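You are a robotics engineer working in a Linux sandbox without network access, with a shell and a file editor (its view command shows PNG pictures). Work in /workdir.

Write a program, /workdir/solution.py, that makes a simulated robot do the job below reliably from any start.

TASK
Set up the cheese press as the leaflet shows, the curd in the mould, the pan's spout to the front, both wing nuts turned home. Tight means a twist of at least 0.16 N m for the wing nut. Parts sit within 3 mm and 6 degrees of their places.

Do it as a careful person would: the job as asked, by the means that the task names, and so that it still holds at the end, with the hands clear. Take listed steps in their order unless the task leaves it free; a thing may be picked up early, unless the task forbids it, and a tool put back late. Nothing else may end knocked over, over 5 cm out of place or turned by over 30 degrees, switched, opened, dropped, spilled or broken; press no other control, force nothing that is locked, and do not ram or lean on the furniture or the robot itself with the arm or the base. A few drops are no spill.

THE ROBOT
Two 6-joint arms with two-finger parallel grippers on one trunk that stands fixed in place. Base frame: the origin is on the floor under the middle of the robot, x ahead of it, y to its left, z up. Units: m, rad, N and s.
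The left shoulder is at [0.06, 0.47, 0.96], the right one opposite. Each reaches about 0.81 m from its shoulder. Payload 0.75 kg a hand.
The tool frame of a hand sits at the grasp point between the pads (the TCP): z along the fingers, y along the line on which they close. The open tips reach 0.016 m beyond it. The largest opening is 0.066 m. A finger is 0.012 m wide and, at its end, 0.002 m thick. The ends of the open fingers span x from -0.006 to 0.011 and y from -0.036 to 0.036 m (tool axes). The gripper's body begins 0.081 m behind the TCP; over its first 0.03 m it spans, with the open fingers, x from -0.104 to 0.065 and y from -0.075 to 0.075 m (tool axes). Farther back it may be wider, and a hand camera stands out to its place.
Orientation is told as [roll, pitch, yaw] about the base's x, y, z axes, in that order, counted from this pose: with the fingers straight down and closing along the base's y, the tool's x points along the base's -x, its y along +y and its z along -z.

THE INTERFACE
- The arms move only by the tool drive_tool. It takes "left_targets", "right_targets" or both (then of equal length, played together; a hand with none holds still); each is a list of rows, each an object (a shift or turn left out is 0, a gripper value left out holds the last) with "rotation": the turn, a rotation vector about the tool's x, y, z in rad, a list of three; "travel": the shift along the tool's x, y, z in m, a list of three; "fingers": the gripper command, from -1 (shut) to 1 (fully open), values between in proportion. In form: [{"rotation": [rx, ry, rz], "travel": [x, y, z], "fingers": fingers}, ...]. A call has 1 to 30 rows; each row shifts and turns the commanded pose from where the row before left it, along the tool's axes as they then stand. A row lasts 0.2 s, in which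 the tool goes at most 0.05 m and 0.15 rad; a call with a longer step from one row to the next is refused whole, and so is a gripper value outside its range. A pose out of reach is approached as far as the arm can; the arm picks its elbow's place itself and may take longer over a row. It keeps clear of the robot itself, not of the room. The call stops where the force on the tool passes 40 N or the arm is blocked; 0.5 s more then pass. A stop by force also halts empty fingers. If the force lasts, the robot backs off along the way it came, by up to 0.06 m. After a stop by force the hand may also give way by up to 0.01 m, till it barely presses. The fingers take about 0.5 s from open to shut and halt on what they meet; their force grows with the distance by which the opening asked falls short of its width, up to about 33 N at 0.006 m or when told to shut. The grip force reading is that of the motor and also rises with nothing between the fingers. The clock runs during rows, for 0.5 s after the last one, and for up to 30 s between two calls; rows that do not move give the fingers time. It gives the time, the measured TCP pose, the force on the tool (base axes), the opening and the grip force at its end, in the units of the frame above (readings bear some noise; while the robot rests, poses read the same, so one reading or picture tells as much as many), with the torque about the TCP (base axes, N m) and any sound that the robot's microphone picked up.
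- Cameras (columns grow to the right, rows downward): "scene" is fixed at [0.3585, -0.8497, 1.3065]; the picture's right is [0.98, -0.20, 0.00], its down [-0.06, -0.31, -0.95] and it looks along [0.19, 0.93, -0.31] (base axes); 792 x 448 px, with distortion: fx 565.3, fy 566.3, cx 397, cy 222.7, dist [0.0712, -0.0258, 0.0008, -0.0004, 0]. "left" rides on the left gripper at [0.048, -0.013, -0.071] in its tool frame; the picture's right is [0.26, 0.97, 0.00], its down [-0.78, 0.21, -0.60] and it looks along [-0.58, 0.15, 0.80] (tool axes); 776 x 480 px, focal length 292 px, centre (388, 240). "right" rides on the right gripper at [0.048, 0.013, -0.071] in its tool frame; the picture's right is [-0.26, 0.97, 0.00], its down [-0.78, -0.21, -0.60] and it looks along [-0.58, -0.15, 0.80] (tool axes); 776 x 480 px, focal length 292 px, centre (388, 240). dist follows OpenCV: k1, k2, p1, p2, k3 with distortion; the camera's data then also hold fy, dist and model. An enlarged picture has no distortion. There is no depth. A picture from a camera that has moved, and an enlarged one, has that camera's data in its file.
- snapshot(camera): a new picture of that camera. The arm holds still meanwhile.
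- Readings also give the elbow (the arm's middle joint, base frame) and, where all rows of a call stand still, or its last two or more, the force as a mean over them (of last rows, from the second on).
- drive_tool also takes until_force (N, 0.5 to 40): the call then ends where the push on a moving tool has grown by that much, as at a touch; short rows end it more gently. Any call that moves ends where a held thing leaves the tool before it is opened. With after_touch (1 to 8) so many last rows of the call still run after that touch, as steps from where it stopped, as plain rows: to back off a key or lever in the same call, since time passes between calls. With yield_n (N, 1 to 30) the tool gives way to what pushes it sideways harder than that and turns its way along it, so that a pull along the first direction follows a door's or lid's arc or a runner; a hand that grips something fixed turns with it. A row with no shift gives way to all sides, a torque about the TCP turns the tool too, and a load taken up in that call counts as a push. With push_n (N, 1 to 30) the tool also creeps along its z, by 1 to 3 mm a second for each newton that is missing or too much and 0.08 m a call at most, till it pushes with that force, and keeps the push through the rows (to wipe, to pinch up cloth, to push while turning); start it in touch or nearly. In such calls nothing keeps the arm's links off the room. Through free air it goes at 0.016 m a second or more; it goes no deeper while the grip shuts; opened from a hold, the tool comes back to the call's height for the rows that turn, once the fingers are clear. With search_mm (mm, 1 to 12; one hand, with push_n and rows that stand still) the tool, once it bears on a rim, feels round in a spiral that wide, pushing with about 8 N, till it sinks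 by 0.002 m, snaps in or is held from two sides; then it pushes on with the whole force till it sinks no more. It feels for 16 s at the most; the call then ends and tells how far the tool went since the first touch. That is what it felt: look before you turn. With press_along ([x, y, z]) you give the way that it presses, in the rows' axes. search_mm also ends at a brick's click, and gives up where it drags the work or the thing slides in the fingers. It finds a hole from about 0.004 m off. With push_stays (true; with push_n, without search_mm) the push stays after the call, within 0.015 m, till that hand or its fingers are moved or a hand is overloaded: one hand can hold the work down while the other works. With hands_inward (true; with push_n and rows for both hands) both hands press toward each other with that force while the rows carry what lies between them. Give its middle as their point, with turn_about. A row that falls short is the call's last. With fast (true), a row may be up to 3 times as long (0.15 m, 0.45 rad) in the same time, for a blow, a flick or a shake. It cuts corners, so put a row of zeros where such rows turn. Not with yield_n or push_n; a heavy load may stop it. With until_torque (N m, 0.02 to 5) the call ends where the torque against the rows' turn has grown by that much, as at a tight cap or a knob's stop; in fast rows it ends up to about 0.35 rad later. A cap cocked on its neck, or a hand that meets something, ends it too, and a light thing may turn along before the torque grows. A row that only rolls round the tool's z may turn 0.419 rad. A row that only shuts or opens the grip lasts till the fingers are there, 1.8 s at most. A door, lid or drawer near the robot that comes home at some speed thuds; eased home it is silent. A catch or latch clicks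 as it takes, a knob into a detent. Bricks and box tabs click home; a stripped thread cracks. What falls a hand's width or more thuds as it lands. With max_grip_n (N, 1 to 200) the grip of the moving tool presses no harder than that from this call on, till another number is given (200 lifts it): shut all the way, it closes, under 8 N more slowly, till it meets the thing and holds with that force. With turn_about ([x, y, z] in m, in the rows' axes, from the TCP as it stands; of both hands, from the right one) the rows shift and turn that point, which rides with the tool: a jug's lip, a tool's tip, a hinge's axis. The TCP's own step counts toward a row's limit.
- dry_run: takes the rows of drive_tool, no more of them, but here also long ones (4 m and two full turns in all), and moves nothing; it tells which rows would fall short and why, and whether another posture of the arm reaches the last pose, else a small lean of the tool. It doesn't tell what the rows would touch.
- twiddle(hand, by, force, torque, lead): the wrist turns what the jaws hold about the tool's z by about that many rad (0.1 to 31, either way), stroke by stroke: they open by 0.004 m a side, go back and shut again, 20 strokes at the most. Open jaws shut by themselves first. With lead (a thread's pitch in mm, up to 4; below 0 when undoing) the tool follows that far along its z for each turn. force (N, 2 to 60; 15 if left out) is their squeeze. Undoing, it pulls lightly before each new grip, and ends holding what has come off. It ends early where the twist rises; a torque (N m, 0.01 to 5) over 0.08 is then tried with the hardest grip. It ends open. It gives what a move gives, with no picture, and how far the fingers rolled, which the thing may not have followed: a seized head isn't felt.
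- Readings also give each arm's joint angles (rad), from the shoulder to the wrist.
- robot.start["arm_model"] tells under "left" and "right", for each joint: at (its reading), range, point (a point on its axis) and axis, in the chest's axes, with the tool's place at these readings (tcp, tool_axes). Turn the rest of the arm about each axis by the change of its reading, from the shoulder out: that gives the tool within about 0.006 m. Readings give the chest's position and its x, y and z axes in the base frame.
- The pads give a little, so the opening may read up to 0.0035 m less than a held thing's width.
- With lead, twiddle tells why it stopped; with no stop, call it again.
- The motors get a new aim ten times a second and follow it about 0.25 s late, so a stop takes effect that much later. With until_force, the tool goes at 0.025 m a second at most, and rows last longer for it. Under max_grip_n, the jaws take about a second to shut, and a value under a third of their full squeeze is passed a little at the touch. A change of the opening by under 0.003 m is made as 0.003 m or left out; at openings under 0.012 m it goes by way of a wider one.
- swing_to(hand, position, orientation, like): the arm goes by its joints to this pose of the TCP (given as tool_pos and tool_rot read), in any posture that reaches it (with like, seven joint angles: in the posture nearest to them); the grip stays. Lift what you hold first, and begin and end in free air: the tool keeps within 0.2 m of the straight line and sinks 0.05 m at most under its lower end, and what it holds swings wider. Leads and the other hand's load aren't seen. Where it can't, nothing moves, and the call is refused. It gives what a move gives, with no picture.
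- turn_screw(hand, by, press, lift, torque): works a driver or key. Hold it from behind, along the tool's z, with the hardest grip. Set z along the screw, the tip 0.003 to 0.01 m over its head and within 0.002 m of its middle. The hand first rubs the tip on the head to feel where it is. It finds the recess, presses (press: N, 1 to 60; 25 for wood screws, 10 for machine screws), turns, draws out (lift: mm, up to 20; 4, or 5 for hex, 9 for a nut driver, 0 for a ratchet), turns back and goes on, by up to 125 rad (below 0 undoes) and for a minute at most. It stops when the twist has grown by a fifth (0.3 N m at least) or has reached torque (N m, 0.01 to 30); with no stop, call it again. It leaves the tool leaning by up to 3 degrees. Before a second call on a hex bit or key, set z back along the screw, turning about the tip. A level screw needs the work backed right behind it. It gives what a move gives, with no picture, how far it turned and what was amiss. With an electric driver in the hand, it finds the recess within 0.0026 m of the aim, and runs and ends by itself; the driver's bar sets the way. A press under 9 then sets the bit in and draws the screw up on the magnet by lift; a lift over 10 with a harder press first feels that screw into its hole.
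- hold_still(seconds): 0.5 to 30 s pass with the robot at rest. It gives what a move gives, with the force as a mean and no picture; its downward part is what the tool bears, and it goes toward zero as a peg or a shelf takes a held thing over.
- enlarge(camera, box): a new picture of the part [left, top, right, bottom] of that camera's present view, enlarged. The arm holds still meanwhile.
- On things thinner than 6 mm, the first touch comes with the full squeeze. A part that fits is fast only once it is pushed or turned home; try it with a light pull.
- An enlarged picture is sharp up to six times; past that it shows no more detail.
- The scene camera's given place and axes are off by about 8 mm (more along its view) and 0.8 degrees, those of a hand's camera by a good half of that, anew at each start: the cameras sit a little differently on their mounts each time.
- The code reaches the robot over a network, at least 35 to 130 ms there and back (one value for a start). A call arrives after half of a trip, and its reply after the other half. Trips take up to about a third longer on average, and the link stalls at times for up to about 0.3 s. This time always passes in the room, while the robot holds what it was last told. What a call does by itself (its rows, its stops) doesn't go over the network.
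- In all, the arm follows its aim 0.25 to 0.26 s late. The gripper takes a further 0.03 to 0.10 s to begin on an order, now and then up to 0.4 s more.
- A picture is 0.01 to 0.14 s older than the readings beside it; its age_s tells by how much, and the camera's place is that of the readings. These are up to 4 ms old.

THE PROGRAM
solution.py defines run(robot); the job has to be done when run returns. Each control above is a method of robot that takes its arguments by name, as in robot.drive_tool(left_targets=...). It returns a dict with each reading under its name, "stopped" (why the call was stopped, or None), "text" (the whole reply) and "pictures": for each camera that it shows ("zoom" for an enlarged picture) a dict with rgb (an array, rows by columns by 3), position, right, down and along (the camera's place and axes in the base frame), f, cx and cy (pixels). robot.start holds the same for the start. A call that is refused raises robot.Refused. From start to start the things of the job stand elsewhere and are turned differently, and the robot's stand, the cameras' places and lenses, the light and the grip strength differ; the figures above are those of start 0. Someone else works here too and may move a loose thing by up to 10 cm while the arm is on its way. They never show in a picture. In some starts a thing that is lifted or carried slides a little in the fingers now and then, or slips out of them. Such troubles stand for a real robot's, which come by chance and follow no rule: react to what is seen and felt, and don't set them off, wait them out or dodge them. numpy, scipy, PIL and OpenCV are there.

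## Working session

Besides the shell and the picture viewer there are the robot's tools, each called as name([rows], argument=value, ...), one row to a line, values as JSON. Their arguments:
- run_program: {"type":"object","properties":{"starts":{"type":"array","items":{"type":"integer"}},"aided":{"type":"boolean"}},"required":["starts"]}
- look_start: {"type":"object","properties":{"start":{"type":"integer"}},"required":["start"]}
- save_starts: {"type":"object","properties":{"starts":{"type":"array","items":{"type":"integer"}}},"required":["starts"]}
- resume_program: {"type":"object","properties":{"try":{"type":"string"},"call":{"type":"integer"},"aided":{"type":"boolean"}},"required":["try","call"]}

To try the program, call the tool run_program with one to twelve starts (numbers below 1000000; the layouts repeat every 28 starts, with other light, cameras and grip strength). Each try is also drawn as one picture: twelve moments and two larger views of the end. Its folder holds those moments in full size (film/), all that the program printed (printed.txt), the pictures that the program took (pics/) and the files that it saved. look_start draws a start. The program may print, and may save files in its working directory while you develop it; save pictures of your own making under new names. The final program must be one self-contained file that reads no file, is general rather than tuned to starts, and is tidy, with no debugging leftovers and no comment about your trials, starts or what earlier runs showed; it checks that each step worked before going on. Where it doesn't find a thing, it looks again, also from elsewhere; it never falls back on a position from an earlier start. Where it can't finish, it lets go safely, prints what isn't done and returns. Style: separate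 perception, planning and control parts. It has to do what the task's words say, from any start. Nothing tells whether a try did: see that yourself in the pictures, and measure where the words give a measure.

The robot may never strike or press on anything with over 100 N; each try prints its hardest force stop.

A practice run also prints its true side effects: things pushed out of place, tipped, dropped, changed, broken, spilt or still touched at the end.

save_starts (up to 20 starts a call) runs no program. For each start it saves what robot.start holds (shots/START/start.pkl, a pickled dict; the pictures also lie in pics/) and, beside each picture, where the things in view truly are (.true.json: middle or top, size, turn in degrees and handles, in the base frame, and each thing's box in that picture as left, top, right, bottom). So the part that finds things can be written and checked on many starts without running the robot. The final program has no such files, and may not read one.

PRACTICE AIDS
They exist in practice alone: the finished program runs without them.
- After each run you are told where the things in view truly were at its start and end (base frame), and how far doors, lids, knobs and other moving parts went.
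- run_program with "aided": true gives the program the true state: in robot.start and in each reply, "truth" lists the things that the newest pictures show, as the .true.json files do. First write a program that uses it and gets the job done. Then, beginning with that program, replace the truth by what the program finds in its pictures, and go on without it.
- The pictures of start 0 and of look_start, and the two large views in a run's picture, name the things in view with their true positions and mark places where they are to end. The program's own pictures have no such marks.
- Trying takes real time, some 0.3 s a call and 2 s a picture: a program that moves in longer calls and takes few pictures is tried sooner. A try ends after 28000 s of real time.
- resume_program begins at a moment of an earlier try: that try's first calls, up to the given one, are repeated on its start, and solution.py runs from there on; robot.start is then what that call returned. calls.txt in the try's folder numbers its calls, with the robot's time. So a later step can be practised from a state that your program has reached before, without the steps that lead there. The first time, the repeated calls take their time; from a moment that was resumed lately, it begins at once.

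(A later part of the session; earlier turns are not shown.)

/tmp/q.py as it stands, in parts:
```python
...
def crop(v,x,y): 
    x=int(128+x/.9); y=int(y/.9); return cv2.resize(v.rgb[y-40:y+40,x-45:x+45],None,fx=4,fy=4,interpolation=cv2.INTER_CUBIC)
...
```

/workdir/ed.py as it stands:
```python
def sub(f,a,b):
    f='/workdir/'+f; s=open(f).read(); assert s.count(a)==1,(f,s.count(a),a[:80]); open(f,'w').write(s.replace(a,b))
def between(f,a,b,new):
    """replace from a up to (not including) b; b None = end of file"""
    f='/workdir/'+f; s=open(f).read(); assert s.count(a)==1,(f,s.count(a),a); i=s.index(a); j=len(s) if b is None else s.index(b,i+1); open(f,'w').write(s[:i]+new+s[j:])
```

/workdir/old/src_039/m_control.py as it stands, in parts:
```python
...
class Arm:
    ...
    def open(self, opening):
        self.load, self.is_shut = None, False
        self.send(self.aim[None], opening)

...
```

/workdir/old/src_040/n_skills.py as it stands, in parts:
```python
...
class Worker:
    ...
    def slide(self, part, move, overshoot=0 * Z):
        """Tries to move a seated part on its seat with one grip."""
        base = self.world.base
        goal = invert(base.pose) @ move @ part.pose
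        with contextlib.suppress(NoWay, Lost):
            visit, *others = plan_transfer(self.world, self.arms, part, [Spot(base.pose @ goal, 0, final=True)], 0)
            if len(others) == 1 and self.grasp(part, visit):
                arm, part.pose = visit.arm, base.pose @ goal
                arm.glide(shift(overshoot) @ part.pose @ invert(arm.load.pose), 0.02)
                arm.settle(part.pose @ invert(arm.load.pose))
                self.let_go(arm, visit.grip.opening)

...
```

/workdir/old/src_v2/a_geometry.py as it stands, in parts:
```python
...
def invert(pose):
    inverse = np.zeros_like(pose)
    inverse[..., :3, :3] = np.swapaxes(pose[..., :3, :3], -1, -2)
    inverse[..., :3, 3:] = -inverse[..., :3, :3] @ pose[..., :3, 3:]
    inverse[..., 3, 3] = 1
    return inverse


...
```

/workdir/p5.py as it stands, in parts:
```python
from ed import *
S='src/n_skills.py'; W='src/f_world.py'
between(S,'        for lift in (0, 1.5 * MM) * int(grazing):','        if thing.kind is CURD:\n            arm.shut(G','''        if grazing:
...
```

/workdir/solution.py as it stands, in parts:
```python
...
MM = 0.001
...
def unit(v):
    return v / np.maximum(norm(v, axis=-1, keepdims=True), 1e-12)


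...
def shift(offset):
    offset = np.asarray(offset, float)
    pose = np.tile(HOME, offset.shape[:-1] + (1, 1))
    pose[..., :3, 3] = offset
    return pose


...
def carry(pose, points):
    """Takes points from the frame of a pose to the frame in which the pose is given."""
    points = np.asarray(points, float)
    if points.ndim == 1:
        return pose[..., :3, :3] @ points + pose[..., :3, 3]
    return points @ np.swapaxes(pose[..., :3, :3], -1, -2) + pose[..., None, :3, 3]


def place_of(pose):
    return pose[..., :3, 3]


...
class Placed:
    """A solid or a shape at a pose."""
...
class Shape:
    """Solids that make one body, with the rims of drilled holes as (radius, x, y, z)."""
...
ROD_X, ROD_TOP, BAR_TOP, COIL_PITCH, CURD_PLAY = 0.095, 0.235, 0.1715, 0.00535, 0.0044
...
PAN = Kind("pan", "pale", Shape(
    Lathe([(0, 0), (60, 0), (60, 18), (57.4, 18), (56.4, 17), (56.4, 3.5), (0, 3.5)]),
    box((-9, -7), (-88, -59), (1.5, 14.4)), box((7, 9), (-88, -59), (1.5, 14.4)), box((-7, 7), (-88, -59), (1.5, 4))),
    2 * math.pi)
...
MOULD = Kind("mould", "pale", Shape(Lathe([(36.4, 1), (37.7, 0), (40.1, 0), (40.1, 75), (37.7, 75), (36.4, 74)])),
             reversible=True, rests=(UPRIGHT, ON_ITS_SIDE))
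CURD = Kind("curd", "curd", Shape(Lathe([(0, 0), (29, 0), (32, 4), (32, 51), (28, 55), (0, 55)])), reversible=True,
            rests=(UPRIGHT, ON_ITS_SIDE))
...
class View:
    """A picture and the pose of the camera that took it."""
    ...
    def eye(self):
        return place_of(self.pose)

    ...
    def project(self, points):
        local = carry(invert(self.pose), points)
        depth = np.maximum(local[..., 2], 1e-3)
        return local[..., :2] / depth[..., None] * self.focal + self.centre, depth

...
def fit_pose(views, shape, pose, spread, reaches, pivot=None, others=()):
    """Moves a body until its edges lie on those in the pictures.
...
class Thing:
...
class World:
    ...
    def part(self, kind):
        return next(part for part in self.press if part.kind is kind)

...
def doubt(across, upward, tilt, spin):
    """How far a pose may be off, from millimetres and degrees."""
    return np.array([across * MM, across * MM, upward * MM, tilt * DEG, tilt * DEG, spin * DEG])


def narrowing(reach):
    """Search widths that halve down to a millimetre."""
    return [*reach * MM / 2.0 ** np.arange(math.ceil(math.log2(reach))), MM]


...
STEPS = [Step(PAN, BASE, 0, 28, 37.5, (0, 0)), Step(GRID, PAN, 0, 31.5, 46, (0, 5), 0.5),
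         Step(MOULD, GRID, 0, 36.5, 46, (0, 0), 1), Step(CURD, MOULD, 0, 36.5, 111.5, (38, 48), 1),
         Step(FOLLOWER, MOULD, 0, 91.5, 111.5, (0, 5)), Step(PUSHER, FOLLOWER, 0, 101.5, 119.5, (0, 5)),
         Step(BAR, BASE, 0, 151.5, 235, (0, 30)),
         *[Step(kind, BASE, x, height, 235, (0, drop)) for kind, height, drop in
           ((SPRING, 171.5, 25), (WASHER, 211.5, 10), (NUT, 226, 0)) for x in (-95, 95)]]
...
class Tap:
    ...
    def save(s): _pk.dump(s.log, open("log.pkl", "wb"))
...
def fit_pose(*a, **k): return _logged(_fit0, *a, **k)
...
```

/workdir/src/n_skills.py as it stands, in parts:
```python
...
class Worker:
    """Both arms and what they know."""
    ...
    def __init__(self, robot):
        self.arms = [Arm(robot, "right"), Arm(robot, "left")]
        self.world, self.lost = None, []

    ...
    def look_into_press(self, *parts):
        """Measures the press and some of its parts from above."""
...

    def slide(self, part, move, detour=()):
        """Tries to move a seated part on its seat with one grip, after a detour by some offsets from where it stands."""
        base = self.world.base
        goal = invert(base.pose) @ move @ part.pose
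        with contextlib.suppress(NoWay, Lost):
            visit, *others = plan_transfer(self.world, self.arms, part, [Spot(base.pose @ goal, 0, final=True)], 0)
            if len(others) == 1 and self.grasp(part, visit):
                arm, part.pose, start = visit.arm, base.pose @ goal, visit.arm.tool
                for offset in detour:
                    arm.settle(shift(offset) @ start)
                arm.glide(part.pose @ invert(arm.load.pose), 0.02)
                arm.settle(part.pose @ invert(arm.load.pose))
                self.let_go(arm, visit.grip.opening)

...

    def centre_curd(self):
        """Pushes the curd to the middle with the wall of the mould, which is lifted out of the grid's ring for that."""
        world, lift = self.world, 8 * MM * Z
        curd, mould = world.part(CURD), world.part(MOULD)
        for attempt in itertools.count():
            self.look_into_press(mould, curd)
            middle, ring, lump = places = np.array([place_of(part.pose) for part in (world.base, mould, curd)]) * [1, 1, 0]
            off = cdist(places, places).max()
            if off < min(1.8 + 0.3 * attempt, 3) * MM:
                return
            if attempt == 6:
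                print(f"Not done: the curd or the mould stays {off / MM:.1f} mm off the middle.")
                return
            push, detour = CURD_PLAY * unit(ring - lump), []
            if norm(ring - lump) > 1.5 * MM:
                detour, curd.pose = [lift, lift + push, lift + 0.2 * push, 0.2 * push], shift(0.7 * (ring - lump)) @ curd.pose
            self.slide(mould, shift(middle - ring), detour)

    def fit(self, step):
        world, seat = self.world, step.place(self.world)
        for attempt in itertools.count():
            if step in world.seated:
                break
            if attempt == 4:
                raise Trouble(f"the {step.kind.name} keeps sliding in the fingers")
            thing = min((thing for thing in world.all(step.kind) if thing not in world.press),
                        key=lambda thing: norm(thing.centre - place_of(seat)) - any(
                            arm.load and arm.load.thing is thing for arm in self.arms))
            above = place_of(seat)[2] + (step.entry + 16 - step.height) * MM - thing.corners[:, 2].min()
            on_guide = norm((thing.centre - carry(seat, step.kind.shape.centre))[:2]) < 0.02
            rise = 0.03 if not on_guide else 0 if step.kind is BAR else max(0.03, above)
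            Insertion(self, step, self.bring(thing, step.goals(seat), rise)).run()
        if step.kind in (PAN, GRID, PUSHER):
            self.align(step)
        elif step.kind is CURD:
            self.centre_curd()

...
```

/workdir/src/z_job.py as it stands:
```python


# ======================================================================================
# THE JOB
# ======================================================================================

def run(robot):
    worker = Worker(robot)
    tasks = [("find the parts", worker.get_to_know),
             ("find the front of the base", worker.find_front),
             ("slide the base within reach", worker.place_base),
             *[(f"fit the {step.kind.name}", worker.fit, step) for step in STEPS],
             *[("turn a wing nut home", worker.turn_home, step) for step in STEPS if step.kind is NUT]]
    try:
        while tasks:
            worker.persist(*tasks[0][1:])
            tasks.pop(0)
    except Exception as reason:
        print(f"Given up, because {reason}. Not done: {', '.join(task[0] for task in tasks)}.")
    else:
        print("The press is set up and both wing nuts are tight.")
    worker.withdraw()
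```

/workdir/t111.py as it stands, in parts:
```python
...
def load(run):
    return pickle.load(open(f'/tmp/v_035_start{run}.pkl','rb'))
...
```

```bash
cd /workdir && cat > /tmp/e.py <<'E'
from ed import sub
f='src/n_skills.py'
sub(f,'''    def slide(self, part, move, detour=()):
        """Tries to move a seated part on its seat with one grip, after a detour by some offsets from where it stands."""
''','''    def shove(self, arm, push):
        """Lifts the held mould out of the grid's ring, moves it aside and back, and sets it down again."""
        start = arm.tool
        for share in (0, 1, 0.1):
            arm.settle(shift(8 * MM * Z + share * push) @ start)
        arm.glide(start, 0.02)

    def slide(self, part, move, push=None):
        """Tries to move a seated part on its seat with one grip, which may first serve for a push."""
''')
sub(f,'''                arm, part.pose, start = visit.arm, base.pose @ goal, visit.arm.tool
                for offset in detour:
                    arm.settle(shift(offset) @ start)
''','''                arm, part.pose = visit.arm, base.pose @ goal
                if push is not None:
                    self.shove(arm, push)
''')
s=open(f).read()
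a=s.index('    def centre_curd(self):'); b=s.index('    def fit(self, step):')
s=s[:a]+'''    def centre_curd(self):
        """Pushes the curd to the middle with the wall of the mould; the longer that takes, the less is asked."""
        world = self.world
        curd, mould = world.part(CURD), world.part(MOULD)
        for attempt in itertools.count():
            self.look_into_press(mould, curd)
            middle, ring, lump = places = np.array([place_of(part.pose) for part in (world.base, mould, curd)]) * [1, 1, 0]
            off = cdist(places, places).max() / MM
            if off < min(1.8 + 0.3 * attempt, 3):
                return
            if attempt == 6:
                self.shortfalls.append(f"the curd stays {off:.1f} mm off the middle")
                return
            goal, push = (middle + ring) / 2, None
            if norm(goal - lump) > 1.2 * MM:
                push, curd.pose = goal - ring + CURD_PLAY * unit(goal - lump), shift(0.7 * (goal - lump)) @ curd.pose
            self.slide(mould, shift(middle - ring), push)

'''+s[b:]
open(f,'w').write(s)
sub(f,'self.world, self.lost = None, []','self.world, self.lost, self.shortfalls = None, [], []')
sub('src/z_job.py','''        print("The press is set up and both wing nuts are tight.")
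''','''        print("The press is set up and both wing nuts are tight.")
    for shortfall in worker.shortfalls:
        print(f"Not done: {shortfall}.")
''')
E
PYTHONPATH=. python3 /tmp/e.py; python3 mk.py final; python3 lint.py; diff old/final_040.py solution.py; cat > t139.py <<'E'
import types,numpy as np
import solution as S
class A:
    tool=S.shift([.4,0,1.]); load=types.SimpleNamespace(pose=S.HOME)
    def settle(s,t,*a): print(' settle',(S.place_of(t)*1e3).round(1))
    def glide(s,t,*a): print(' glide',(S.place_of(t)*1e3).round(1))
w=S.Worker.__new__(S.Worker); w.shortfalls=[]; w.arms=[]
base,m,c=S.Thing(S.BASE,S.shift([.4,0,.9])),S.Thing(S.MOULD,S.shift([.401,.001,.94])),S.Thing(S.CURD,S.shift([.397,.003,.94]))
w.world=types.SimpleNamespace(base=base,part=lambda k:{S.MOULD:m,S.CURD:c}[k])
S.plan_transfer=lambda *a,**k:[types.SimpleNamespace(arm=A(),grip=types.SimpleNamespace(opening=.02)),0]
w.grasp=lambda *a:True; w.let_go=lambda *a:print(' let go')
w.look_into_press=lambda *a:print('look',(S.place_of(c.pose)*1e3).round(1))
w.centre_curd(); print(w.shortfalls)
def stuck(*a): c.pose=S.shift([.396,0,.94])
w.look_into_press=stuck; w.slide=lambda *a:None; w.centre_curd(); print(w.shortfalls)
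E
python3 t139.py
```

```text
2987 lines
unused globals: ['run']
unknown attrs: ['equations', 'neighbors', 'simplices', 'detect', 'pt', 'response', 'compute', 'knnMatch', 'queryIdx', 'trainIdx', 'start', 'Refused', 'swing_to', 'drive_tool', 'enlarge']
long lines: 0 max 130
394c394
< ROD_X, ROD_TOP, BAR_TOP, COIL_PITCH = 0.095, 0.235, 0.1715, 0.00535
---
> ROD_X, ROD_TOP, BAR_TOP, COIL_PITCH, CURD_PLAY = 0.095, 0.235, 0.1715, 0.00535, 0.0044
2239c2239
<         self.world, self.lost = None, []
---
>         self.world, self.lost, self.shortfalls = None, [], []
2556,2557c2556,2564
<     def slide(self, part, move, overshoot=0 * Z):
<         """Tries to move a seated part on its seat with one grip."""
---
>     def shove(self, arm, push):
>         """Lifts the held mould out of the grid's ring, moves it aside and back, and sets it down again."""
>         start = arm.tool
>         for share in (0, 1, 0.1):
>             arm.settle(shift(8 * MM * Z + share * push) @ start)
>         arm.glide(start, 0.02)
> 
>     def slide(self, part, move, push=None):
>         """Tries to move a seated part on its seat with one grip, which may first serve for a push."""
2564c2571,2573
<                 arm.glide(shift(overshoot) @ part.pose @ invert(arm.load.pose), 0.02)
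---
>                 if push is not None:
>                     self.shove(arm, push)
>                 arm.glide(part.pose @ invert(arm.load.pose), 0.02)
2588c2597
<         """Pushes the curd to the middle with the mould, which has a little play."""
---
>         """Pushes the curd to the middle with the wall of the mould; the longer that takes, the less is asked."""
2591c2600
<         for _ in range(3):
---
>         for attempt in itertools.count():
2593,2594c2602,2607
<             places = np.array([place_of(part.pose) for part in (world.base, mould, curd)]) * [1, 1, 0]
<             if cdist(places, places).max() < 2.4 * MM:
---
>             middle, ring, lump = places = np.array([place_of(part.pose) for part in (world.base, mould, curd)]) * [1, 1, 0]
>             off = cdist(places, places).max() / MM
>             if off < min(1.8 + 0.3 * attempt, 3):
>                 return
>             if attempt == 6:
>                 self.shortfalls.append(f"the curd stays {off:.1f} mm off the middle")
2596,2598c2609,2612
<             off = places[2] - places[:2]
<             self.slide(mould, shift(places[0] - places[1]), -6 * MM * unit(off.sum(0)) * (norm(off, axis=1).max() > 1.5 * MM))
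<             curd.pose = shift(-0.6 * off[0]) @ curd.pose
---
>             goal, push = (middle + ring) / 2, None
>             if norm(goal - lump) > 1.2 * MM:
>                 push, curd.pose = goal - ring + CURD_PLAY * unit(goal - lump), shift(0.7 * (goal - lump)) @ curd.pose
>             self.slide(mould, shift(middle - ring), push)
2970a2985,2986
>     for shortfall in worker.shortfalls:
>         print(f"Not done: {shortfall}.")
look [397.   3. 940.]
 settle [ 400.    0. 1008.]
 settle [ 403.1   -3.1 1008. ]
 settle [ 4.003e+02 -3.000e-01  1.008e+03]
 glide [ 400.    0. 1000.]
 glide [400.   0. 940.]
 settle [400.   0. 940.]
 let go
look [399.5   1.3 940. ]
[]
['the curd stays 4.0 mm off the middle']
```

```bash
cd /workdir && cp solution.py old/final_042.py
```

```text
(no output)
```

run_program(starts=[281,283,284,288])

```text
start 281: the program ran to its end; ended at 1744 s after 990 calls; force stops 0; side effects: none; picture: runs/042_start281/film.png
truly, at the start (base frame, m): press base middle [0.533, 0.095, 1.032], turned -178.0 degrees; drip pan middle [0.496, 0.479, 0.934], turned -92.0 degrees; draining grid middle [0.503, 0.282, 0.942], turned -137.0 degrees; cheese mould middle [0.368, 0.314, 0.962], turned -178.0 degrees; wrapped curd middle [0.36, 0.415, 0.952], turned -92.0 degrees; follower disc middle [0.372, 0.58, 0.935], turned -179.0 degrees; pusher block middle [0.293, -0.053, 0.933], turned -169.0 degrees; pressure bar middle [0.538, -0.283, 0.935], turned -89.0 degrees; press spring middle [0.495, -0.131, 0.945], turned -26.0 degrees; spring washer middle [0.453, -0.304, 0.935], turned -89.0 degrees; press spring middle [0.395, -0.179, 0.945], turned -113.0 degrees; spring washer middle [0.454, -0.369, 0.935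], turned -89.0 degrees; wing nut middle [0.367, -0.265, 0.937], turned -89.0 degrees; wing nut middle [0.346, -0.354, 0.934], turned 37.0 degrees; press parts board middle [0.453, -0.284, 0.928], turned -89.0 degrees; dairy board middle [0.444, 0.396, 0.92], turned -92.0 degrees
truly, at the end (base frame, m): press base middle [0.375, 0.031, 1.032], turned -93.0 degrees; drip pan middle [0.361, 0.032, 0.952], turned -94.0 degrees; draining grid middle [0.374, 0.03, 0.964], turned -94.0 degrees; cheese mould middle [0.374, 0.031, 0.989], turned -148.0 degrees; pusher block middle [0.375, 0.031, 1.049], turned -62.0 degrees; pressure bar middle [0.375, 0.032, 1.077], turned -93.0 degrees; press spring middle [0.38, 0.126, 1.107], turned -74.0 degrees; spring washer middle [0.381, 0.126, 1.129], turned -3.0 degrees; press spring middle [0.37, -0.063, 1.107], turned -72.0 degrees; spring washer middle [0.37, -0.064, 1.129], turned -18.0 degrees; wing nut middle [0.38, 0.126, 1.145], turned -48.0 degrees; wing nut middle [0.37, -0.064, 1.145], turned 147.0 degrees; dairy board middle [0.444, 0.396, 0.92], turned -92.0 degrees; press parts board middle [0.453, -0.284, 0.928], turned -89.0 degrees
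truly, parts that move: citrus press lever turns from 0 (shut) to 112 (open) degrees: -0 at the start, -0 to -0 on the way, -0 at the end; baking cabinet left drawer slides from 0 (shut) to 424 (open) mm: 0 at the start, 0 to 0 on the way, 0 at the end; baking cabinet right drawer slides from 0 (shut) to 424 (open) mm: 0 at the start, 0 to 0 on the way, 0 at the end; jar cabinet right drawer slides from 0 (shut) to 424 (open) mm: 0 at the start, 0 to 0 on the way, 0 at the end
The press is set up and both wing nuts are tight.

start 283: the program ran to its end; ended at 1830 s after 1003 calls; force stops 0; side effects: none; picture: runs/042_start283/film.png
truly, at the start (base frame, m): press base middle [0.506, -0.035, 1.032], turned -91.0 degrees; drip pan middle [0.508, 0.4, 0.934], turned -90.0 degrees; draining grid middle [0.534, 0.178, 0.942], turned 104.0 degrees; cheese mould middle [0.385, 0.215, 0.962], turned -90.0 degrees; wrapped curd middle [0.375, 0.33, 0.952], turned -90.0 degrees; follower disc middle [0.393, 0.516, 0.929], turned 6.0 degrees; pusher block middle [0.352, -0.485, 0.957], turned -97.0 degrees; pressure bar middle [0.563, -0.424, 0.935], turned 92.0 degrees; press spring middle [0.577, -0.228, 0.945], turned 80.0 degrees; spring washer middle [0.465, -0.354, 0.935], turned -91.0 degrees; press spring middle [0.428, -0.474, 0.945], turned 46.0 degrees; spring washer middle [0.464, -0.419, 0.935], turned -91.0 degrees; wing nut middle [0.411, -0.218, 0.934], turned 146.0 degrees; wing nut middle [0.391, -0.375, 0.934], turned 53.0 degrees; dairy board middle [0.46, 0.315, 0.92], turned -90.0 degrees; press parts board middle [0.465, -0.334, 0.928], turned -91.0 degrees
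truly, at the end (base frame, m): press base middle [0.369, -0.021, 1.032], turned -92.0 degrees; drip pan middle [0.356, -0.021, 0.952], turned -92.0 degrees; draining grid middle [0.371, -0.021, 0.964], turned -91.0 degrees; cheese mould middle [0.371, -0.02, 0.989], turned -70.0 degrees; follower disc middle [0.37, -0.021, 1.021], turned 37.0 degrees; pusher block middle [0.37, -0.021, 1.049], turned -40.0 degrees; pressure bar middle [0.37, -0.021, 1.077], turned 88.0 degrees; press spring middle [0.372, 0.074, 1.107], turned 47.0 degrees; spring washer middle [0.373, 0.074, 1.129], turned -19.0 degrees; press spring middle [0.366, -0.115, 1.107], turned 89.0 degrees; spring washer middle [0.366, -0.116, 1.129], turned -63.0 degrees; wing nut middle [0.373, 0.074, 1.145], turned 89.0 degrees; wing nut middle [0.366, -0.116, 1.145], turned 133.0 degrees; press parts board middle [0.465, -0.334, 0.928], turned -91.0 degrees; dairy board middle [0.46, 0.315, 0.92], turned -90.0 degrees
truly, parts that move: jar cabinet right drawer slides from 0 (shut) to 424 (open) mm: 0 at the start, 0 to 0 on the way, 0 at the end; citrus press lever turns from 0 (shut) to 112 (open) degrees: -0 at the start, -0 to -0 on the way, -0 at the end; baking cabinet left drawer slides from 0 (shut) to 424 (open) mm: 0 at the start, 0 to 0 on the way, 0 at the end; baking cabinet right drawer slides from 0 (shut) to 424 (open) mm: 0 at the start, 0 to 0 on the way, 0 at the end
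Mishap: the left arm was stopped: stopped in row 5 (left hand): the held thing left the tool; the commanded pose is now the measured one.
The press is set up and both wing nuts are tight.

start 284: the program ran to its end; ended at 1722 s after 1028 calls; force stops 0; side effects: none; picture: runs/042_start284/film.png
truly, at the start (base frame, m): press base middle [0.583, -0.121, 1.032], turned 174.0 degrees; drip pan middle [0.511, 0.328, 0.934], turned -82.0 degrees; draining grid middle [0.586, 0.154, 0.942], turned -138.0 degrees; cheese mould middle [0.414, 0.145, 0.962], turned 85.0 degrees; wrapped curd middle [0.388, 0.241, 0.952], turned -82.0 degrees; follower disc middle [0.368, 0.389, 0.938], turned 175.0 degrees; pusher block middle [0.403, -0.357, 0.957], turned 104.0 degrees; pressure bar middle [0.571, -0.429, 0.935], turned 97.0 degrees; press spring middle [0.314, -0.271, 0.935], turned 163.0 degrees; spring washer middle [0.46, -0.465, 0.935], turned -90.0 degrees; press spring middle [0.327, -0.591, 0.945], turned 61.0 degrees; spring washer middle [0.46, -0.53, 0.935], turned -90.0 degrees; wing nut middle [0.373, -0.433, 0.934], turned 56.0 degrees; wing nut middle [0.391, -0.516, 0.934], turned -94.0 degrees; press parts board middle [0.46, -0.445, 0.928], turned -90.0 degrees; dairy board middle [0.475, 0.237, 0.92], turned -82.0 degrees
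truly, at the end (base frame, m): press base middle [0.433, -0.132, 1.032], turned 173.0 degrees; drip pan middle [0.433, -0.117, 0.952], turned 177.0 degrees; draining grid middle [0.432, -0.131, 0.964], turned 174.0 degrees; cheese mould middle [0.431, -0.131, 0.989], turned 41.0 degrees; follower disc middle [0.431, -0.131, 1.021], turned 18.0 degrees; pusher block middle [0.431, -0.131, 1.049], turned 112.0 degrees; pressure bar middle [0.432, -0.132, 1.077], turned 173.0 degrees; press spring middle [0.526, -0.143, 1.107], turned 102.0 degrees; spring washer middle [0.526, -0.143, 1.129], turned -20.0 degrees; press spring middle [0.337, -0.121, 1.107], turned 79.0 degrees; spring washer middle [0.337, -0.122, 1.129], turned -35.0 degrees; wing nut middle [0.527, -0.143, 1.145], turned 127.0 degrees; wing nut middle [0.338, -0.122, 1.145], turned -157.0 degrees; press parts board middle [0.46, -0.445, 0.928], turned -90.0 degrees
truly, parts that move: baking cabinet left drawer slides from 0 (shut) to 424 (open) mm: 0 at the start, 0 to 0 on the way, 0 at the end; jar cabinet right drawer slides from 0 (shut) to 424 (open) mm: 0 at the start, 0 to 0 on the way, 0 at the end; baking cabinet right drawer slides from 0 (shut) to 424 (open) mm: 0 at the start, 0 to 0 on the way, 0 at the end
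Mishap: the pan was lost from sight.
The press is set up and both wing nuts are tight.

start 288: the program ran to its end; ended at 1899 s after 1030 calls; force stops 0; side effects: none; picture: runs/042_start288/film.png
truly, at the start (base frame, m): press base middle [0.481, 0.123, 1.032], turned -88.0 degrees; drip pan middle [0.576, 0.537, 0.934], turned 152.0 degrees; draining grid middle [0.586, 0.342, 0.942], turned 101.0 degrees; cheese mould middle [0.386, 0.379, 0.962], turned -103.0 degrees; wrapped curd middle [0.402, 0.493, 0.952], turned -103.0 degrees; follower disc middle [0.432, 0.609, 0.939], turned 115.0 degrees; pusher block middle [0.417, -0.102, 0.957], turned 169.0 degrees; pressure bar middle [0.541, -0.158, 0.935], turned 84.0 degrees; press spring middle [0.398, -0.308, 0.945], turned 58.0 degrees; spring washer middle [0.449, -0.21, 0.935], turned -95.0 degrees; press spring middle [0.609, -0.184, 0.923], turned -98.0 degrees; spring washer middle [0.443, -0.274, 0.935], turned -95.0 degrees; wing nut middle [0.358, -0.158, 0.934], turned 175.0 degrees; wing nut middle [0.326, -0.297, 0.934], turned -153.0 degrees; press parts board middle [0.45, -0.19, 0.928], turned -95.0 degrees; dairy board middle [0.481, 0.459, 0.92], turned -103.0 degrees
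truly, at the end (base frame, m): press base middle [0.365, 0.147, 1.032], turned -86.0 degrees; drip pan middle [0.352, 0.146, 0.952], turned -84.0 degrees; draining grid middle [0.365, 0.148, 0.964], turned -86.0 degrees; cheese mould middle [0.365, 0.149, 0.989], turned -115.0 degrees; follower disc middle [0.365, 0.149, 1.021], turned 58.0 degrees; pusher block middle [0.365, 0.148, 1.049], turned -173.0 degrees; pressure bar middle [0.365, 0.147, 1.077], turned -86.0 degrees; press spring middle [0.372, 0.053, 1.107], turned 15.0 degrees; spring washer middle [0.359, 0.242, 1.129], turned -151.0 degrees; press spring middle [0.358, 0.242, 1.107], turned 57.0 degrees; spring washer middle [0.372, 0.052, 1.129], turned -3.0 degrees; wing nut middle [0.359, 0.241, 1.145], turned 39.0 degrees; wing nut middle [0.372, 0.052, 1.145], turned 154.0 degrees; dairy board middle [0.481, 0.459, 0.92], turned -103.0 degrees
truly, parts that move: citrus press lever turns from 0 (shut) to 112 (open) degrees: -0 at the start, -0 to -0 on the way, -0 at the end; baking cabinet left drawer slides from 0 (shut) to 424 (open) mm: 0 at the start, 0 to 0 on the way, 0 at the end; jar cabinet right drawer slides from 0 (shut) to 424 (open) mm: 0 at the start, 0 to 0 on the way, 0 at the end; baking cabinet right drawer slides from 0 (shut) to 424 (open) mm: 0 at the start, 0 to 0 on the way, 0 at the end
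The press is set up and both wing nuts are tight.
```

```bash
cd /workdir; uptime; cat > t135.py <<'E'
import glob,json,sys,numpy as np
from PIL import Image,ImageDraw
B={'040_start233':(.416,.122),'040_start238':(.461,-.041),'040_start241':(.379,-.032),'040_start245':(.428,.14),'040_start248':(.385,-.021),'040_start249':(.37,-.045),
   '042_start281':(.375,.031),'042_start283':(.369,-.021),'042_start284':(.433,-.132),'042_start288':(.365,.147)}
for run,b in B.items():
    fs=sorted(glob.glob('runs/%s/pics/*.png'%run),key=lambda f:int(f.split('/')[-1].split('_')[0])); out=[]
    for f in fs:
        j=json.load(open(f[:-3]+'json')); v=np.r_[b,1.026]-j['position']; d=np.linalg.norm(v)
        if .17<d<.45 and v[2]/d<-.85 and j['f']>300: out.append('%s(%.2f,%.2f)'%(f.split('/')[-1][:3],d,v[2]/d))
    print(run,len(fs),' '.join(out[:22]))
print(j)
E
python3 t135.py
```

```text
 04:11:58 up 22:23,  0 users,  load average: 0.01, 0.02, 0.08
040_start233 258 126(0.19,-0.96) 158(0.20,-0.98) 173(0.19,-0.86) 216(0.23,-0.98) 232(0.23,-0.98) 251(0.23,-0.98) 314(0.27,-0.98) 403(0.18,-0.92) 405(0.18,-0.92) 487(0.17,-0.97) 494(0.18,-0.93) 577(0.18,-0.97) 582(0.20,-0.94) 612(0.33,-0.93) 615(0.18,-0.89) 816(0.33,-0.93) 855(0.33,-0.94)
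040_start238 273 135(0.18,-0.90) 214(0.19,-0.94) 276(0.22,-0.96) 355(0.27,-0.89) 372(0.27,-0.89) 387(0.27,-0.89) 649(0.18,-0.89) 687(0.33,-0.93) 904(0.33,-0.93)
040_start241 238 220(0.24,-0.96) 253(0.19,-0.95) 308(0.22,-0.96) 325(0.22,-0.96) 340(0.22,-0.96) 415(0.27,-0.98) 485(0.20,-0.91) 549(0.17,-0.88) 592(0.18,-0.92) 596(0.18,-0.93) 601(0.20,-0.92) 605(0.33,-0.94) 818(0.33,-0.94)
040_start245 247 156(0.18,-0.98) 193(0.27,-0.97) 255(0.23,-0.98) 272(0.23,-0.98) 341(0.27,-0.99) 465(0.19,-0.91) 470(0.19,-0.91) 554(0.19,-0.91) 556(0.17,-0.90) 561(0.20,-0.89) 629(0.18,-0.91) 631(0.17,-0.89) 634(0.21,-0.87) 637(0.34,-0.94) 858(0.34,-0.95)
040_start248 225 186(0.21,-0.94) 243(0.23,-0.96) 262(0.21,-0.97) 307(0.22,-0.97) 328(0.25,-0.91) 364(0.22,-0.92) 381(0.21,-0.91) 456(0.17,-0.89) 544(0.32,-0.94) 757(0.32,-0.94)
040_start249 244 197(0.19,-0.95) 242(0.24,-0.90) 261(0.21,-0.96) 277(0.22,-0.96) 335(0.26,-0.98) 415(0.19,-0.89) 426(0.19,-0.89) 437(0.24,-0.86) 452(0.23,-0.98) 474(0.26,-0.93) 482(0.27,-0.88) 534(0.19,-0.88) 536(0.19,-0.89) 538(0.18,-0.87) 543(0.20,-0.87) 579(0.17,-0.95) 590(0.18,-0.89) 593(0.32,-0.94) 787(0.32,-0.94) 965(0.18,-0.87)
042_start281 249 169(0.17,-0.92) 241(0.18,-0.95) 306(0.21,-0.96) 338(0.21,-0.96) 396(0.26,-0.97) 416(0.26,-0.97) 606(0.18,-0.90) 635(0.32,-0.93) 866(0.32,-0.93)
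042_start283 262 143(0.18,-0.92) 320(0.19,-0.95) 375(0.21,-0.96) 406(0.22,-0.96) 465(0.26,-0.98) 483(0.26,-0.98) 529(0.20,-0.88) 533(0.17,-0.92) 629(0.26,-0.97) 631(0.25,-0.95) 634(0.22,-0.86) 664(0.32,-0.94) 870(0.32,-0.94)
042_start284 256 247(0.18,-0.98) 320(0.21,-0.98) 344(0.21,-0.98) 368(0.21,-0.98) 437(0.26,-0.99) 457(0.26,-0.99) 511(0.17,-0.97) 570(0.17,-0.97) 577(0.19,-0.96) 636(0.18,-0.91) 648(0.24,-0.98) 650(0.26,-0.95) 655(0.23,-0.95) 657(0.22,-0.95) 660(0.24,-0.95) 664(0.32,-0.95) 890(0.34,-0.93)
042_start288 270 175(0.18,-0.89) 252(0.19,-1.00) 292(0.18,-0.95) 308(0.21,-1.00) 333(0.22,-0.98) 400(0.26,-0.98) 495(0.27,-0.96) 497(0.30,-0.86) 504(0.27,-0.93) 509(0.24,-0.92) 569(0.26,-0.89) 685(0.33,-0.94) 699(0.22,-0.87) 707(0.23,-0.88) 713(0.22,-0.87) 719(0.23,-0.88) 725(0.22,-0.87) 731(0.23,-0.88) 738(0.22,-0.87) 745(0.23,-0.88) 751(0.22,-0.87) 757(0.23,-0.88)
{'position': [0.3079, -0.017, 1.1632], 'right': [-0.7233, 0.6431, 0.2514], 'down': [0.1743, -0.1824, 0.9677], 'along': [0.6681, 0.7437, 0.0199], 'f': 797.0, 'cx': 407.1, 'cy': 384.5, 'age_s': 0.101}
```

```bash
cd /workdir && cat t129.py; python3 t129.py 042; grep -n "^class Shot" -A40 src/c_vision.py; grep -n "^class View" -A30 src/c_vision.py; grep -n "^def fit_pose" -A12 src/c_vision.py; grep -n "^def seek_pose" -A16 src/c_vision.py
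```

```text
import glob,json,sys,numpy as np
from PIL import Image, ImageDraw
run=sys.argv[1]; rows=[]
for d in sorted(glob.glob(f'runs/{run}_start*')):
    fs=sorted(glob.glob(d+'/pics/*_zoom.json'),key=lambda f:int(f.split('/')[-1].split('_')[0]))
    P=np.array([json.load(open(f))['position'] for f in fs]); n=len(fs)
    jump=[i for i in range(n-90,n-1) if np.linalg.norm(P[i+1]-P[i])>.11]
    last=fs[-1]; cut=[i for i in jump if 14<n-i<60]
    other=fs[(cut[0] if cut else n-35)]
    end=sorted(glob.glob(d+'/film/*.png'))[-1]
    ims=[Image.open(other[:-4]+'png').convert('RGB').resize((256,158)),Image.open(last[:-4]+'png').convert('RGB').resize((256,158))]
    e=Image.open(end).convert('RGB'); w,h=e.size; ims.append(e.crop((int(w*.15),int(h*.1),int(w*.15)+int(h*.6),int(h*.7))).resize((158,158)))
    im=Image.new('RGB',(670,158)); [im.paste(x,(256*i,0)) for i,x in enumerate(ims)]; ImageDraw.Draw(im).text((3,3),d[-3:],fill=(255,255,0)); rows.append(im)
S=Image.new('RGB',(1340,158*((len(rows)+1)//2))); [S.paste(r,(670*(i%2),158*(i//2))) for i,r in enumerate(rows)]; S.save('ends.png')
7:class View:
8-    """A picture and the pose of the camera that took it."""
9-
10-    def __init__(self, picture, pose):
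11-        self.rgb = np.ascontiguousarray(picture["rgb"], np.uint8)
12-        self.focal, self.centre = picture["f"], np.array([picture["cx"], picture["cy"]]) - PIXEL_CENTRE
13-        self.size = np.array(self.rgb.shape[1::-1])
14-        self.pose = pose
15-        self.blockers = []
16-
17-    @property
18-    def eye(self):
19-        return place_of(self.pose)
20-
21-    def seen_from(self, frame):
22-        """The same picture with another frame for its world."""
23-        view = copy.copy(self)
24-        view.pose = invert(frame) @ self.pose
25-        view.blockers = [(shape, invert(frame) @ pose) for shape, pose in self.blockers]
26-        return view
27-
28-    def behind(self, *bodies):
29-        view = copy.copy(self)
30-        view.blockers = [*self.blockers, *bodies]
31-        return view
32-
33-    def repainted(self, rgb):
34-        view = copy.copy(self)
35-        view.rgb = np.uint8(rgb)
36-        return view
37-
190:def fit_pose(views, shape, pose, spread, reaches, pivot=None, others=()):
191-    """Moves a body until its edges lie on those in the pictures.
192-
193-    The spread tells how far off the pose may be along and about the axes of the pivot; the reaches how
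194-    far edges are looked for, round by round. Returns the pose and the share of edges that were found.
195-    """
196-    pivot = shift(carry(pose, shape.centre)) if pivot is None else pivot
197-    spread, held = np.maximum(spread, 1e-6), invert(pivot) @ pose
198-    total, support = np.zeros(6), 0.0
199-    coiled = [view for view in views if shape is SPRING.shape and shows_coils(view, pose)]
200-    views = [*[coil_outline(view, pose) for view in coiled], *views]
201-    for number, reach in enumerate(reaches):
202-        moved = pivot @ nudge(total)
229:def seek_pose(views, shape, pose, spread, reaches, pivot=None, others=()):
230-    """Like fit_pose; where that finds few edges, it is tried again from guesses round the first."""
231-    best = fit_pose(views, shape, pose, spread, reaches, pivot, others)
232-    if best[1] < 0.5 and reaches[0] > 5 * MM:
233-        pivot = shift(carry(pose, shape.centre)) if pivot is None else pivot
234-        for step in np.random.default_rng(0).choice([-1.5, 0, 1.5], (8, 6)) * spread:
235-            guess = pivot @ nudge(step) @ invert(pivot)
236-            other = fit_pose(views, shape, guess @ pose, spread, reaches, guess @ pivot, others)
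237-            best = other if other[1] > best[1] + 0.04 else best
238-    if shape is BAR.shape:
239-        other = fit_pose(views, shape, best_shift(views, best[0], others), spread / 3, reaches[-3:], pivot, others)
240-        best = other if other[1] > best[1] + 0.02 else best
241-    return best
```

```bash
cd /workdir && cat > t140.py <<'E'
import glob,json,sys,numpy as np,cv2
from PIL import Image,ImageDraw
from solution import *
B={'040_start233':(.416,.122,251),'040_start238':(.461,-.041,276),'040_start241':(.379,-.032,340),'040_start245':(.428,.14,272),'040_start248':(.385,-.021,307),'040_start249':(.37,-.045,277),
   '042_start281':(.375,.031,338),'042_start283':(.369,-.021,406),'042_start284':(.433,-.132,368),'042_start288':(.365,.147,333)}
if len(sys.argv)>1: B=eval(sys.argv[1])
ims=[]
for run,(x,y,c) in B.items():
    f=glob.glob('runs/%s/pics/%d_*.png'%(run,c))[0]; j=json.load(open(f[:-3]+'json')); j['rgb']=np.array(Image.open(f).convert('RGB'))
    T=np.eye(4); T[:3,:3]=np.array([j['right'],j['down'],j['along']]).T; U,_,V=np.linalg.svd(T[:3,:3]); T[:3,:3]=U@V; T[:3,3]=j['position']; v=View(j,T)
    parts=[(s.kind.shape,s.seat) for s in STEPS[:4]]
    whole=Shape(Placed(PAN.shape,STEPS[0].seat),Placed(MOULD.shape,STEPS[2].seat),Placed(CURD.shape,STEPS[3].seat))
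    m0=shift([x,y,.915])@STEPS[2].seat; best=None
    for dx in np.arange(-3,4)*8*MM:
        for dy in np.arange(-3,4)*8*MM:
            p,s=fit_pose([v],MOULD.shape,shift([dx,dy,0])@m0,doubt(8,6,3,0),narrowing(8),None,[(CURD.shape,shift([dx,dy,0])@m0)])
            if not best or s>best[1]: best=p,s
    m,sm=best; cu,sc=fit_pose([v],CURD.shape,m,doubt(2.5,0,0,0),narrowing(7),m,[(MOULD.shape,m)])
    print(run,'mould sup %.2f curd sup %.2f'%(sm,sc),'curd-mould',(place_of(invert(m)@cu)[:2]*1e3).round(1),flush=True)
    u=v.project(carry(m,np.array([[0,0,.065]])))[0][0]; r=j['f']*.065/norm(v.eye-carry(m,.065*Z))
    im=Image.fromarray(j['rgb']).crop((int(u[0]-r),int(u[1]-r),int(u[0]+r),int(u[1]+r))).resize((280,280)); ImageDraw.Draw(im).text((3,3),'%s #%d'%(run[-3:],c),fill=(255,255,0)); ims.append(im)
S=Image.new('RGB',(1400,280*((len(ims)+4)//5))); [S.paste(im,(280*(i%5),280*(i//5))) for i,im in enumerate(ims)]; S.save('curds.png')
E
timeout 200 python3 t140.py
```

```text
040_start233 mould sup 0.24 curd sup 0.13 curd-mould [-4.1 -3.9]
040_start238 mould sup 0.72 curd sup 0.36 curd-mould [-1.1  1.7]
040_start241 mould sup 0.73 curd sup 0.40 curd-mould [ 0.9 -3.3]
040_start245 mould sup 0.34 curd sup 0.32 curd-mould [-3.3 -0.6]
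040_start248 mould sup 0.28 curd sup 0.15 curd-mould [-2.6 -2.9]
040_start249 mould sup 0.75 curd sup 0.35 curd-mould [ 0.5 -2.2]
042_start281 mould sup 0.75 curd sup 0.41 curd-mould [-0.4 -0.5]
042_start283 mould sup 0.74 curd sup 0.35 curd-mould [-0.3 -0.9]
042_start284 mould sup 0.72 curd sup 0.34 curd-mould [-0.7 -1.2]
042_start288 mould sup 0.64 curd sup 0.34 curd-mould [-0.4 -0.1]
```

View /workdir/curds.png

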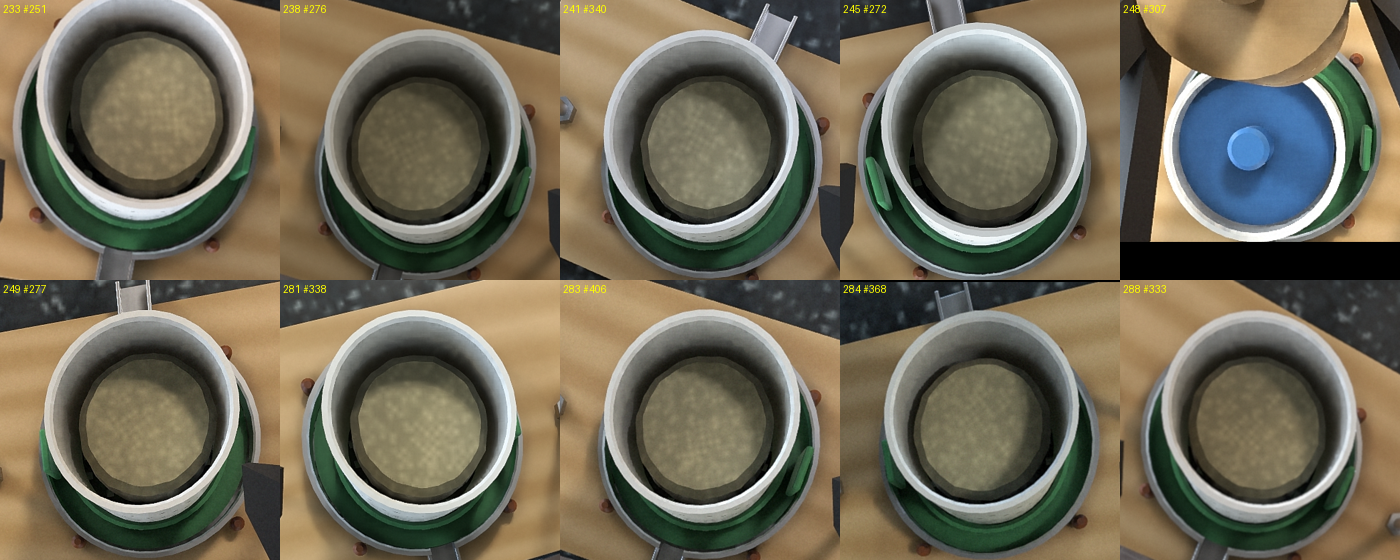

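View /workdir/ends.png

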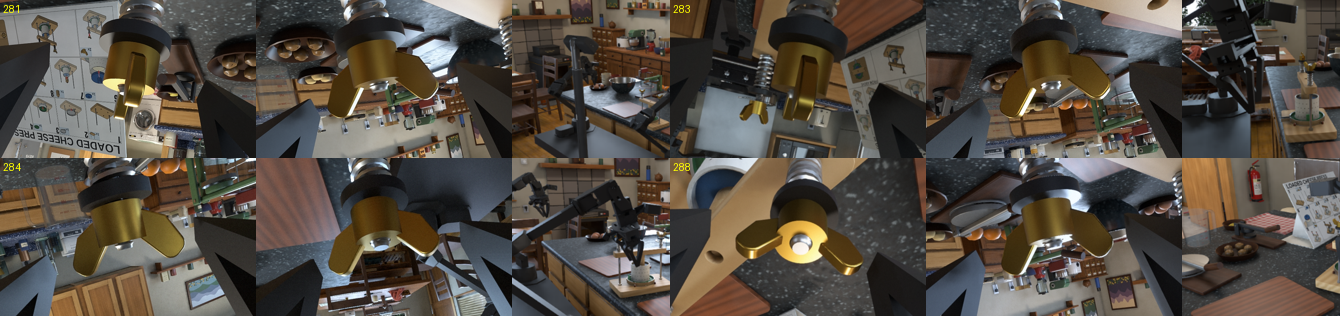

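```bash
cd /workdir; for d in runs/038_start* runs/040_start* runs/041_* runs/042_start*; do a=$(ls -tr $d/pics/*.png | head -1); b=$(ls -tr $d/pics/*.png | tail -1); echo $d $(stat -c '%w' $d | cut -c12-19) $(stat -c '%y' $a | cut -c12-19) $(stat -c '%y' $b | cut -c12-19) $(stat -c '%y' $d/film.png | cut -c12-19) $(wc -l < $d/calls.txt) $(tail -1 $d/log.txt 2>/dev/null | cut -c1-22); done; cat runs/042_start283/printed.txt; head -3 runs/042_start283/calls.txt
```

```text
runs/038_start100 23:52:47 00:00:00 00:00:00 00:00:00 929 #929 t1700 r3393 end
runs/038_start102 23:52:04 00:00:00 00:00:00 00:00:00 999 #999 t1779 r3496 end
runs/038_start103 23:52:04 00:00:00 00:00:00 00:00:00 1025 #1025 t1814 r3589 end
runs/038_start104 23:51:17 00:00:00 00:00:00 00:00:00 1024 #1024 t1773 r3647 end
runs/038_start107 23:52:07 00:00:00 00:00:00 00:00:00 304 #304 t508 r944 end 36
runs/038_start85 23:51:16 00:00:00 00:00:00 00:00:00 1078 #1078 t1931 r3929 end
runs/038_start95 23:51:14 00:00:00 00:00:00 00:00:00 1085 #1085 t1912 r3749 end
runs/038_start96 23:52:47 00:00:00 00:00:00 00:00:00 1015 #1015 t1750 r3418 end
runs/038_start97 23:52:09 00:00:00 00:00:00 00:00:00 933 #933 t1723 r3392 end
runs/038_start99 23:51:12 00:00:00 00:00:00 00:00:00 1063 #1063 t1953 r4026 end
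runs/040_start224 01:20:47 00:00:00 00:00:00 00:00:00 956
runs/040_start226 01:21:32 00:00:00 00:00:00 00:00:00 974
runs/040_start229 01:20:47 00:00:00 00:00:00 00:00:00 1016
runs/040_start231 01:21:31 00:00:00 00:00:00 00:00:00 945
runs/040_start233 01:20:46 00:00:00 00:00:00 00:00:00 1012
runs/040_start238 01:21:32 00:00:00 00:00:00 00:00:00 1039
runs/040_start241 01:22:15 00:00:00 00:00:00 00:00:00 957
runs/040_start245 01:20:47 00:00:00 00:00:00 00:00:00 1003
runs/040_start248 01:22:15 00:00:00 00:00:00 00:00:00 900
runs/040_start249 01:21:33 00:00:00 00:00:00 00:00:00 934
runs/041_start99 02:49:51 00:00:00 00:00:00 00:00:00 648 #648 t983 r1217 end 1
runs/042_start281 03:13:55 00:00:00 00:00:00 00:00:00 990
runs/042_start283 03:13:55 00:00:00 00:00:00 00:00:00 1003
runs/042_start284 03:13:53 00:00:00 00:00:00 00:00:00 1028
runs/042_start288 03:13:55 00:00:00 00:00:00 00:00:00 1030
Mishap: the left arm was stopped: stopped in row 5 (left hand): the held thing left the tool; the commanded pose is now the measured one.
The press is set up and both wing nuts are tight.
1 1.1 s swing_to
2 2.2 s swing_to
3 4.6 s drive_tool
```

```bash
cd /workdir && cat > t141.py <<'E'
import glob,json,sys,numpy as np,cv2
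from multiprocessing import Pool
from PIL import Image,ImageDraw
from solution import *
B={'040_start233':(.416,.122,210,300),'040_start238':(.461,-.041,270,330),'040_start241':(.379,-.032,305,400),'040_start245':(.428,.14,250,325),'040_start248':(.385,-.021,235,300),'040_start249':(.37,-.045,255,320)}
def one(item):
    run,(x,y,a,b)=item; out=[]
    for f in sorted(glob.glob('runs/%s/pics/*_zoom.png'%run),key=lambda f:int(f.split('/')[-1].split('_')[0])):
        c=int(f.split('/')[-1].split('_')[0])
        if not a<=c<=b: continue
        j=json.load(open(f[:-3]+'json')); d=np.r_[x,y,1.02]-j['position']
        if norm(d)>.34 or unit(d)@j['along']<.6: continue
        im=Image.open(f).convert('RGB').resize((194,120)); ImageDraw.Draw(im).text((3,3),'%s #%d'%(run[-3:],c),fill=(255,255,0)); out.append(im)
    return out[-9:]
rows=[one(i) for i in B.items()]
S=Image.new('RGB',(194*9,120*6)); [S.paste(im,(194*i,120*k)) for k,r in enumerate(rows) for i,im in enumerate(r)]; S.save('curds2.png')
E
python3 t141.py
```

```text
(no output)
```

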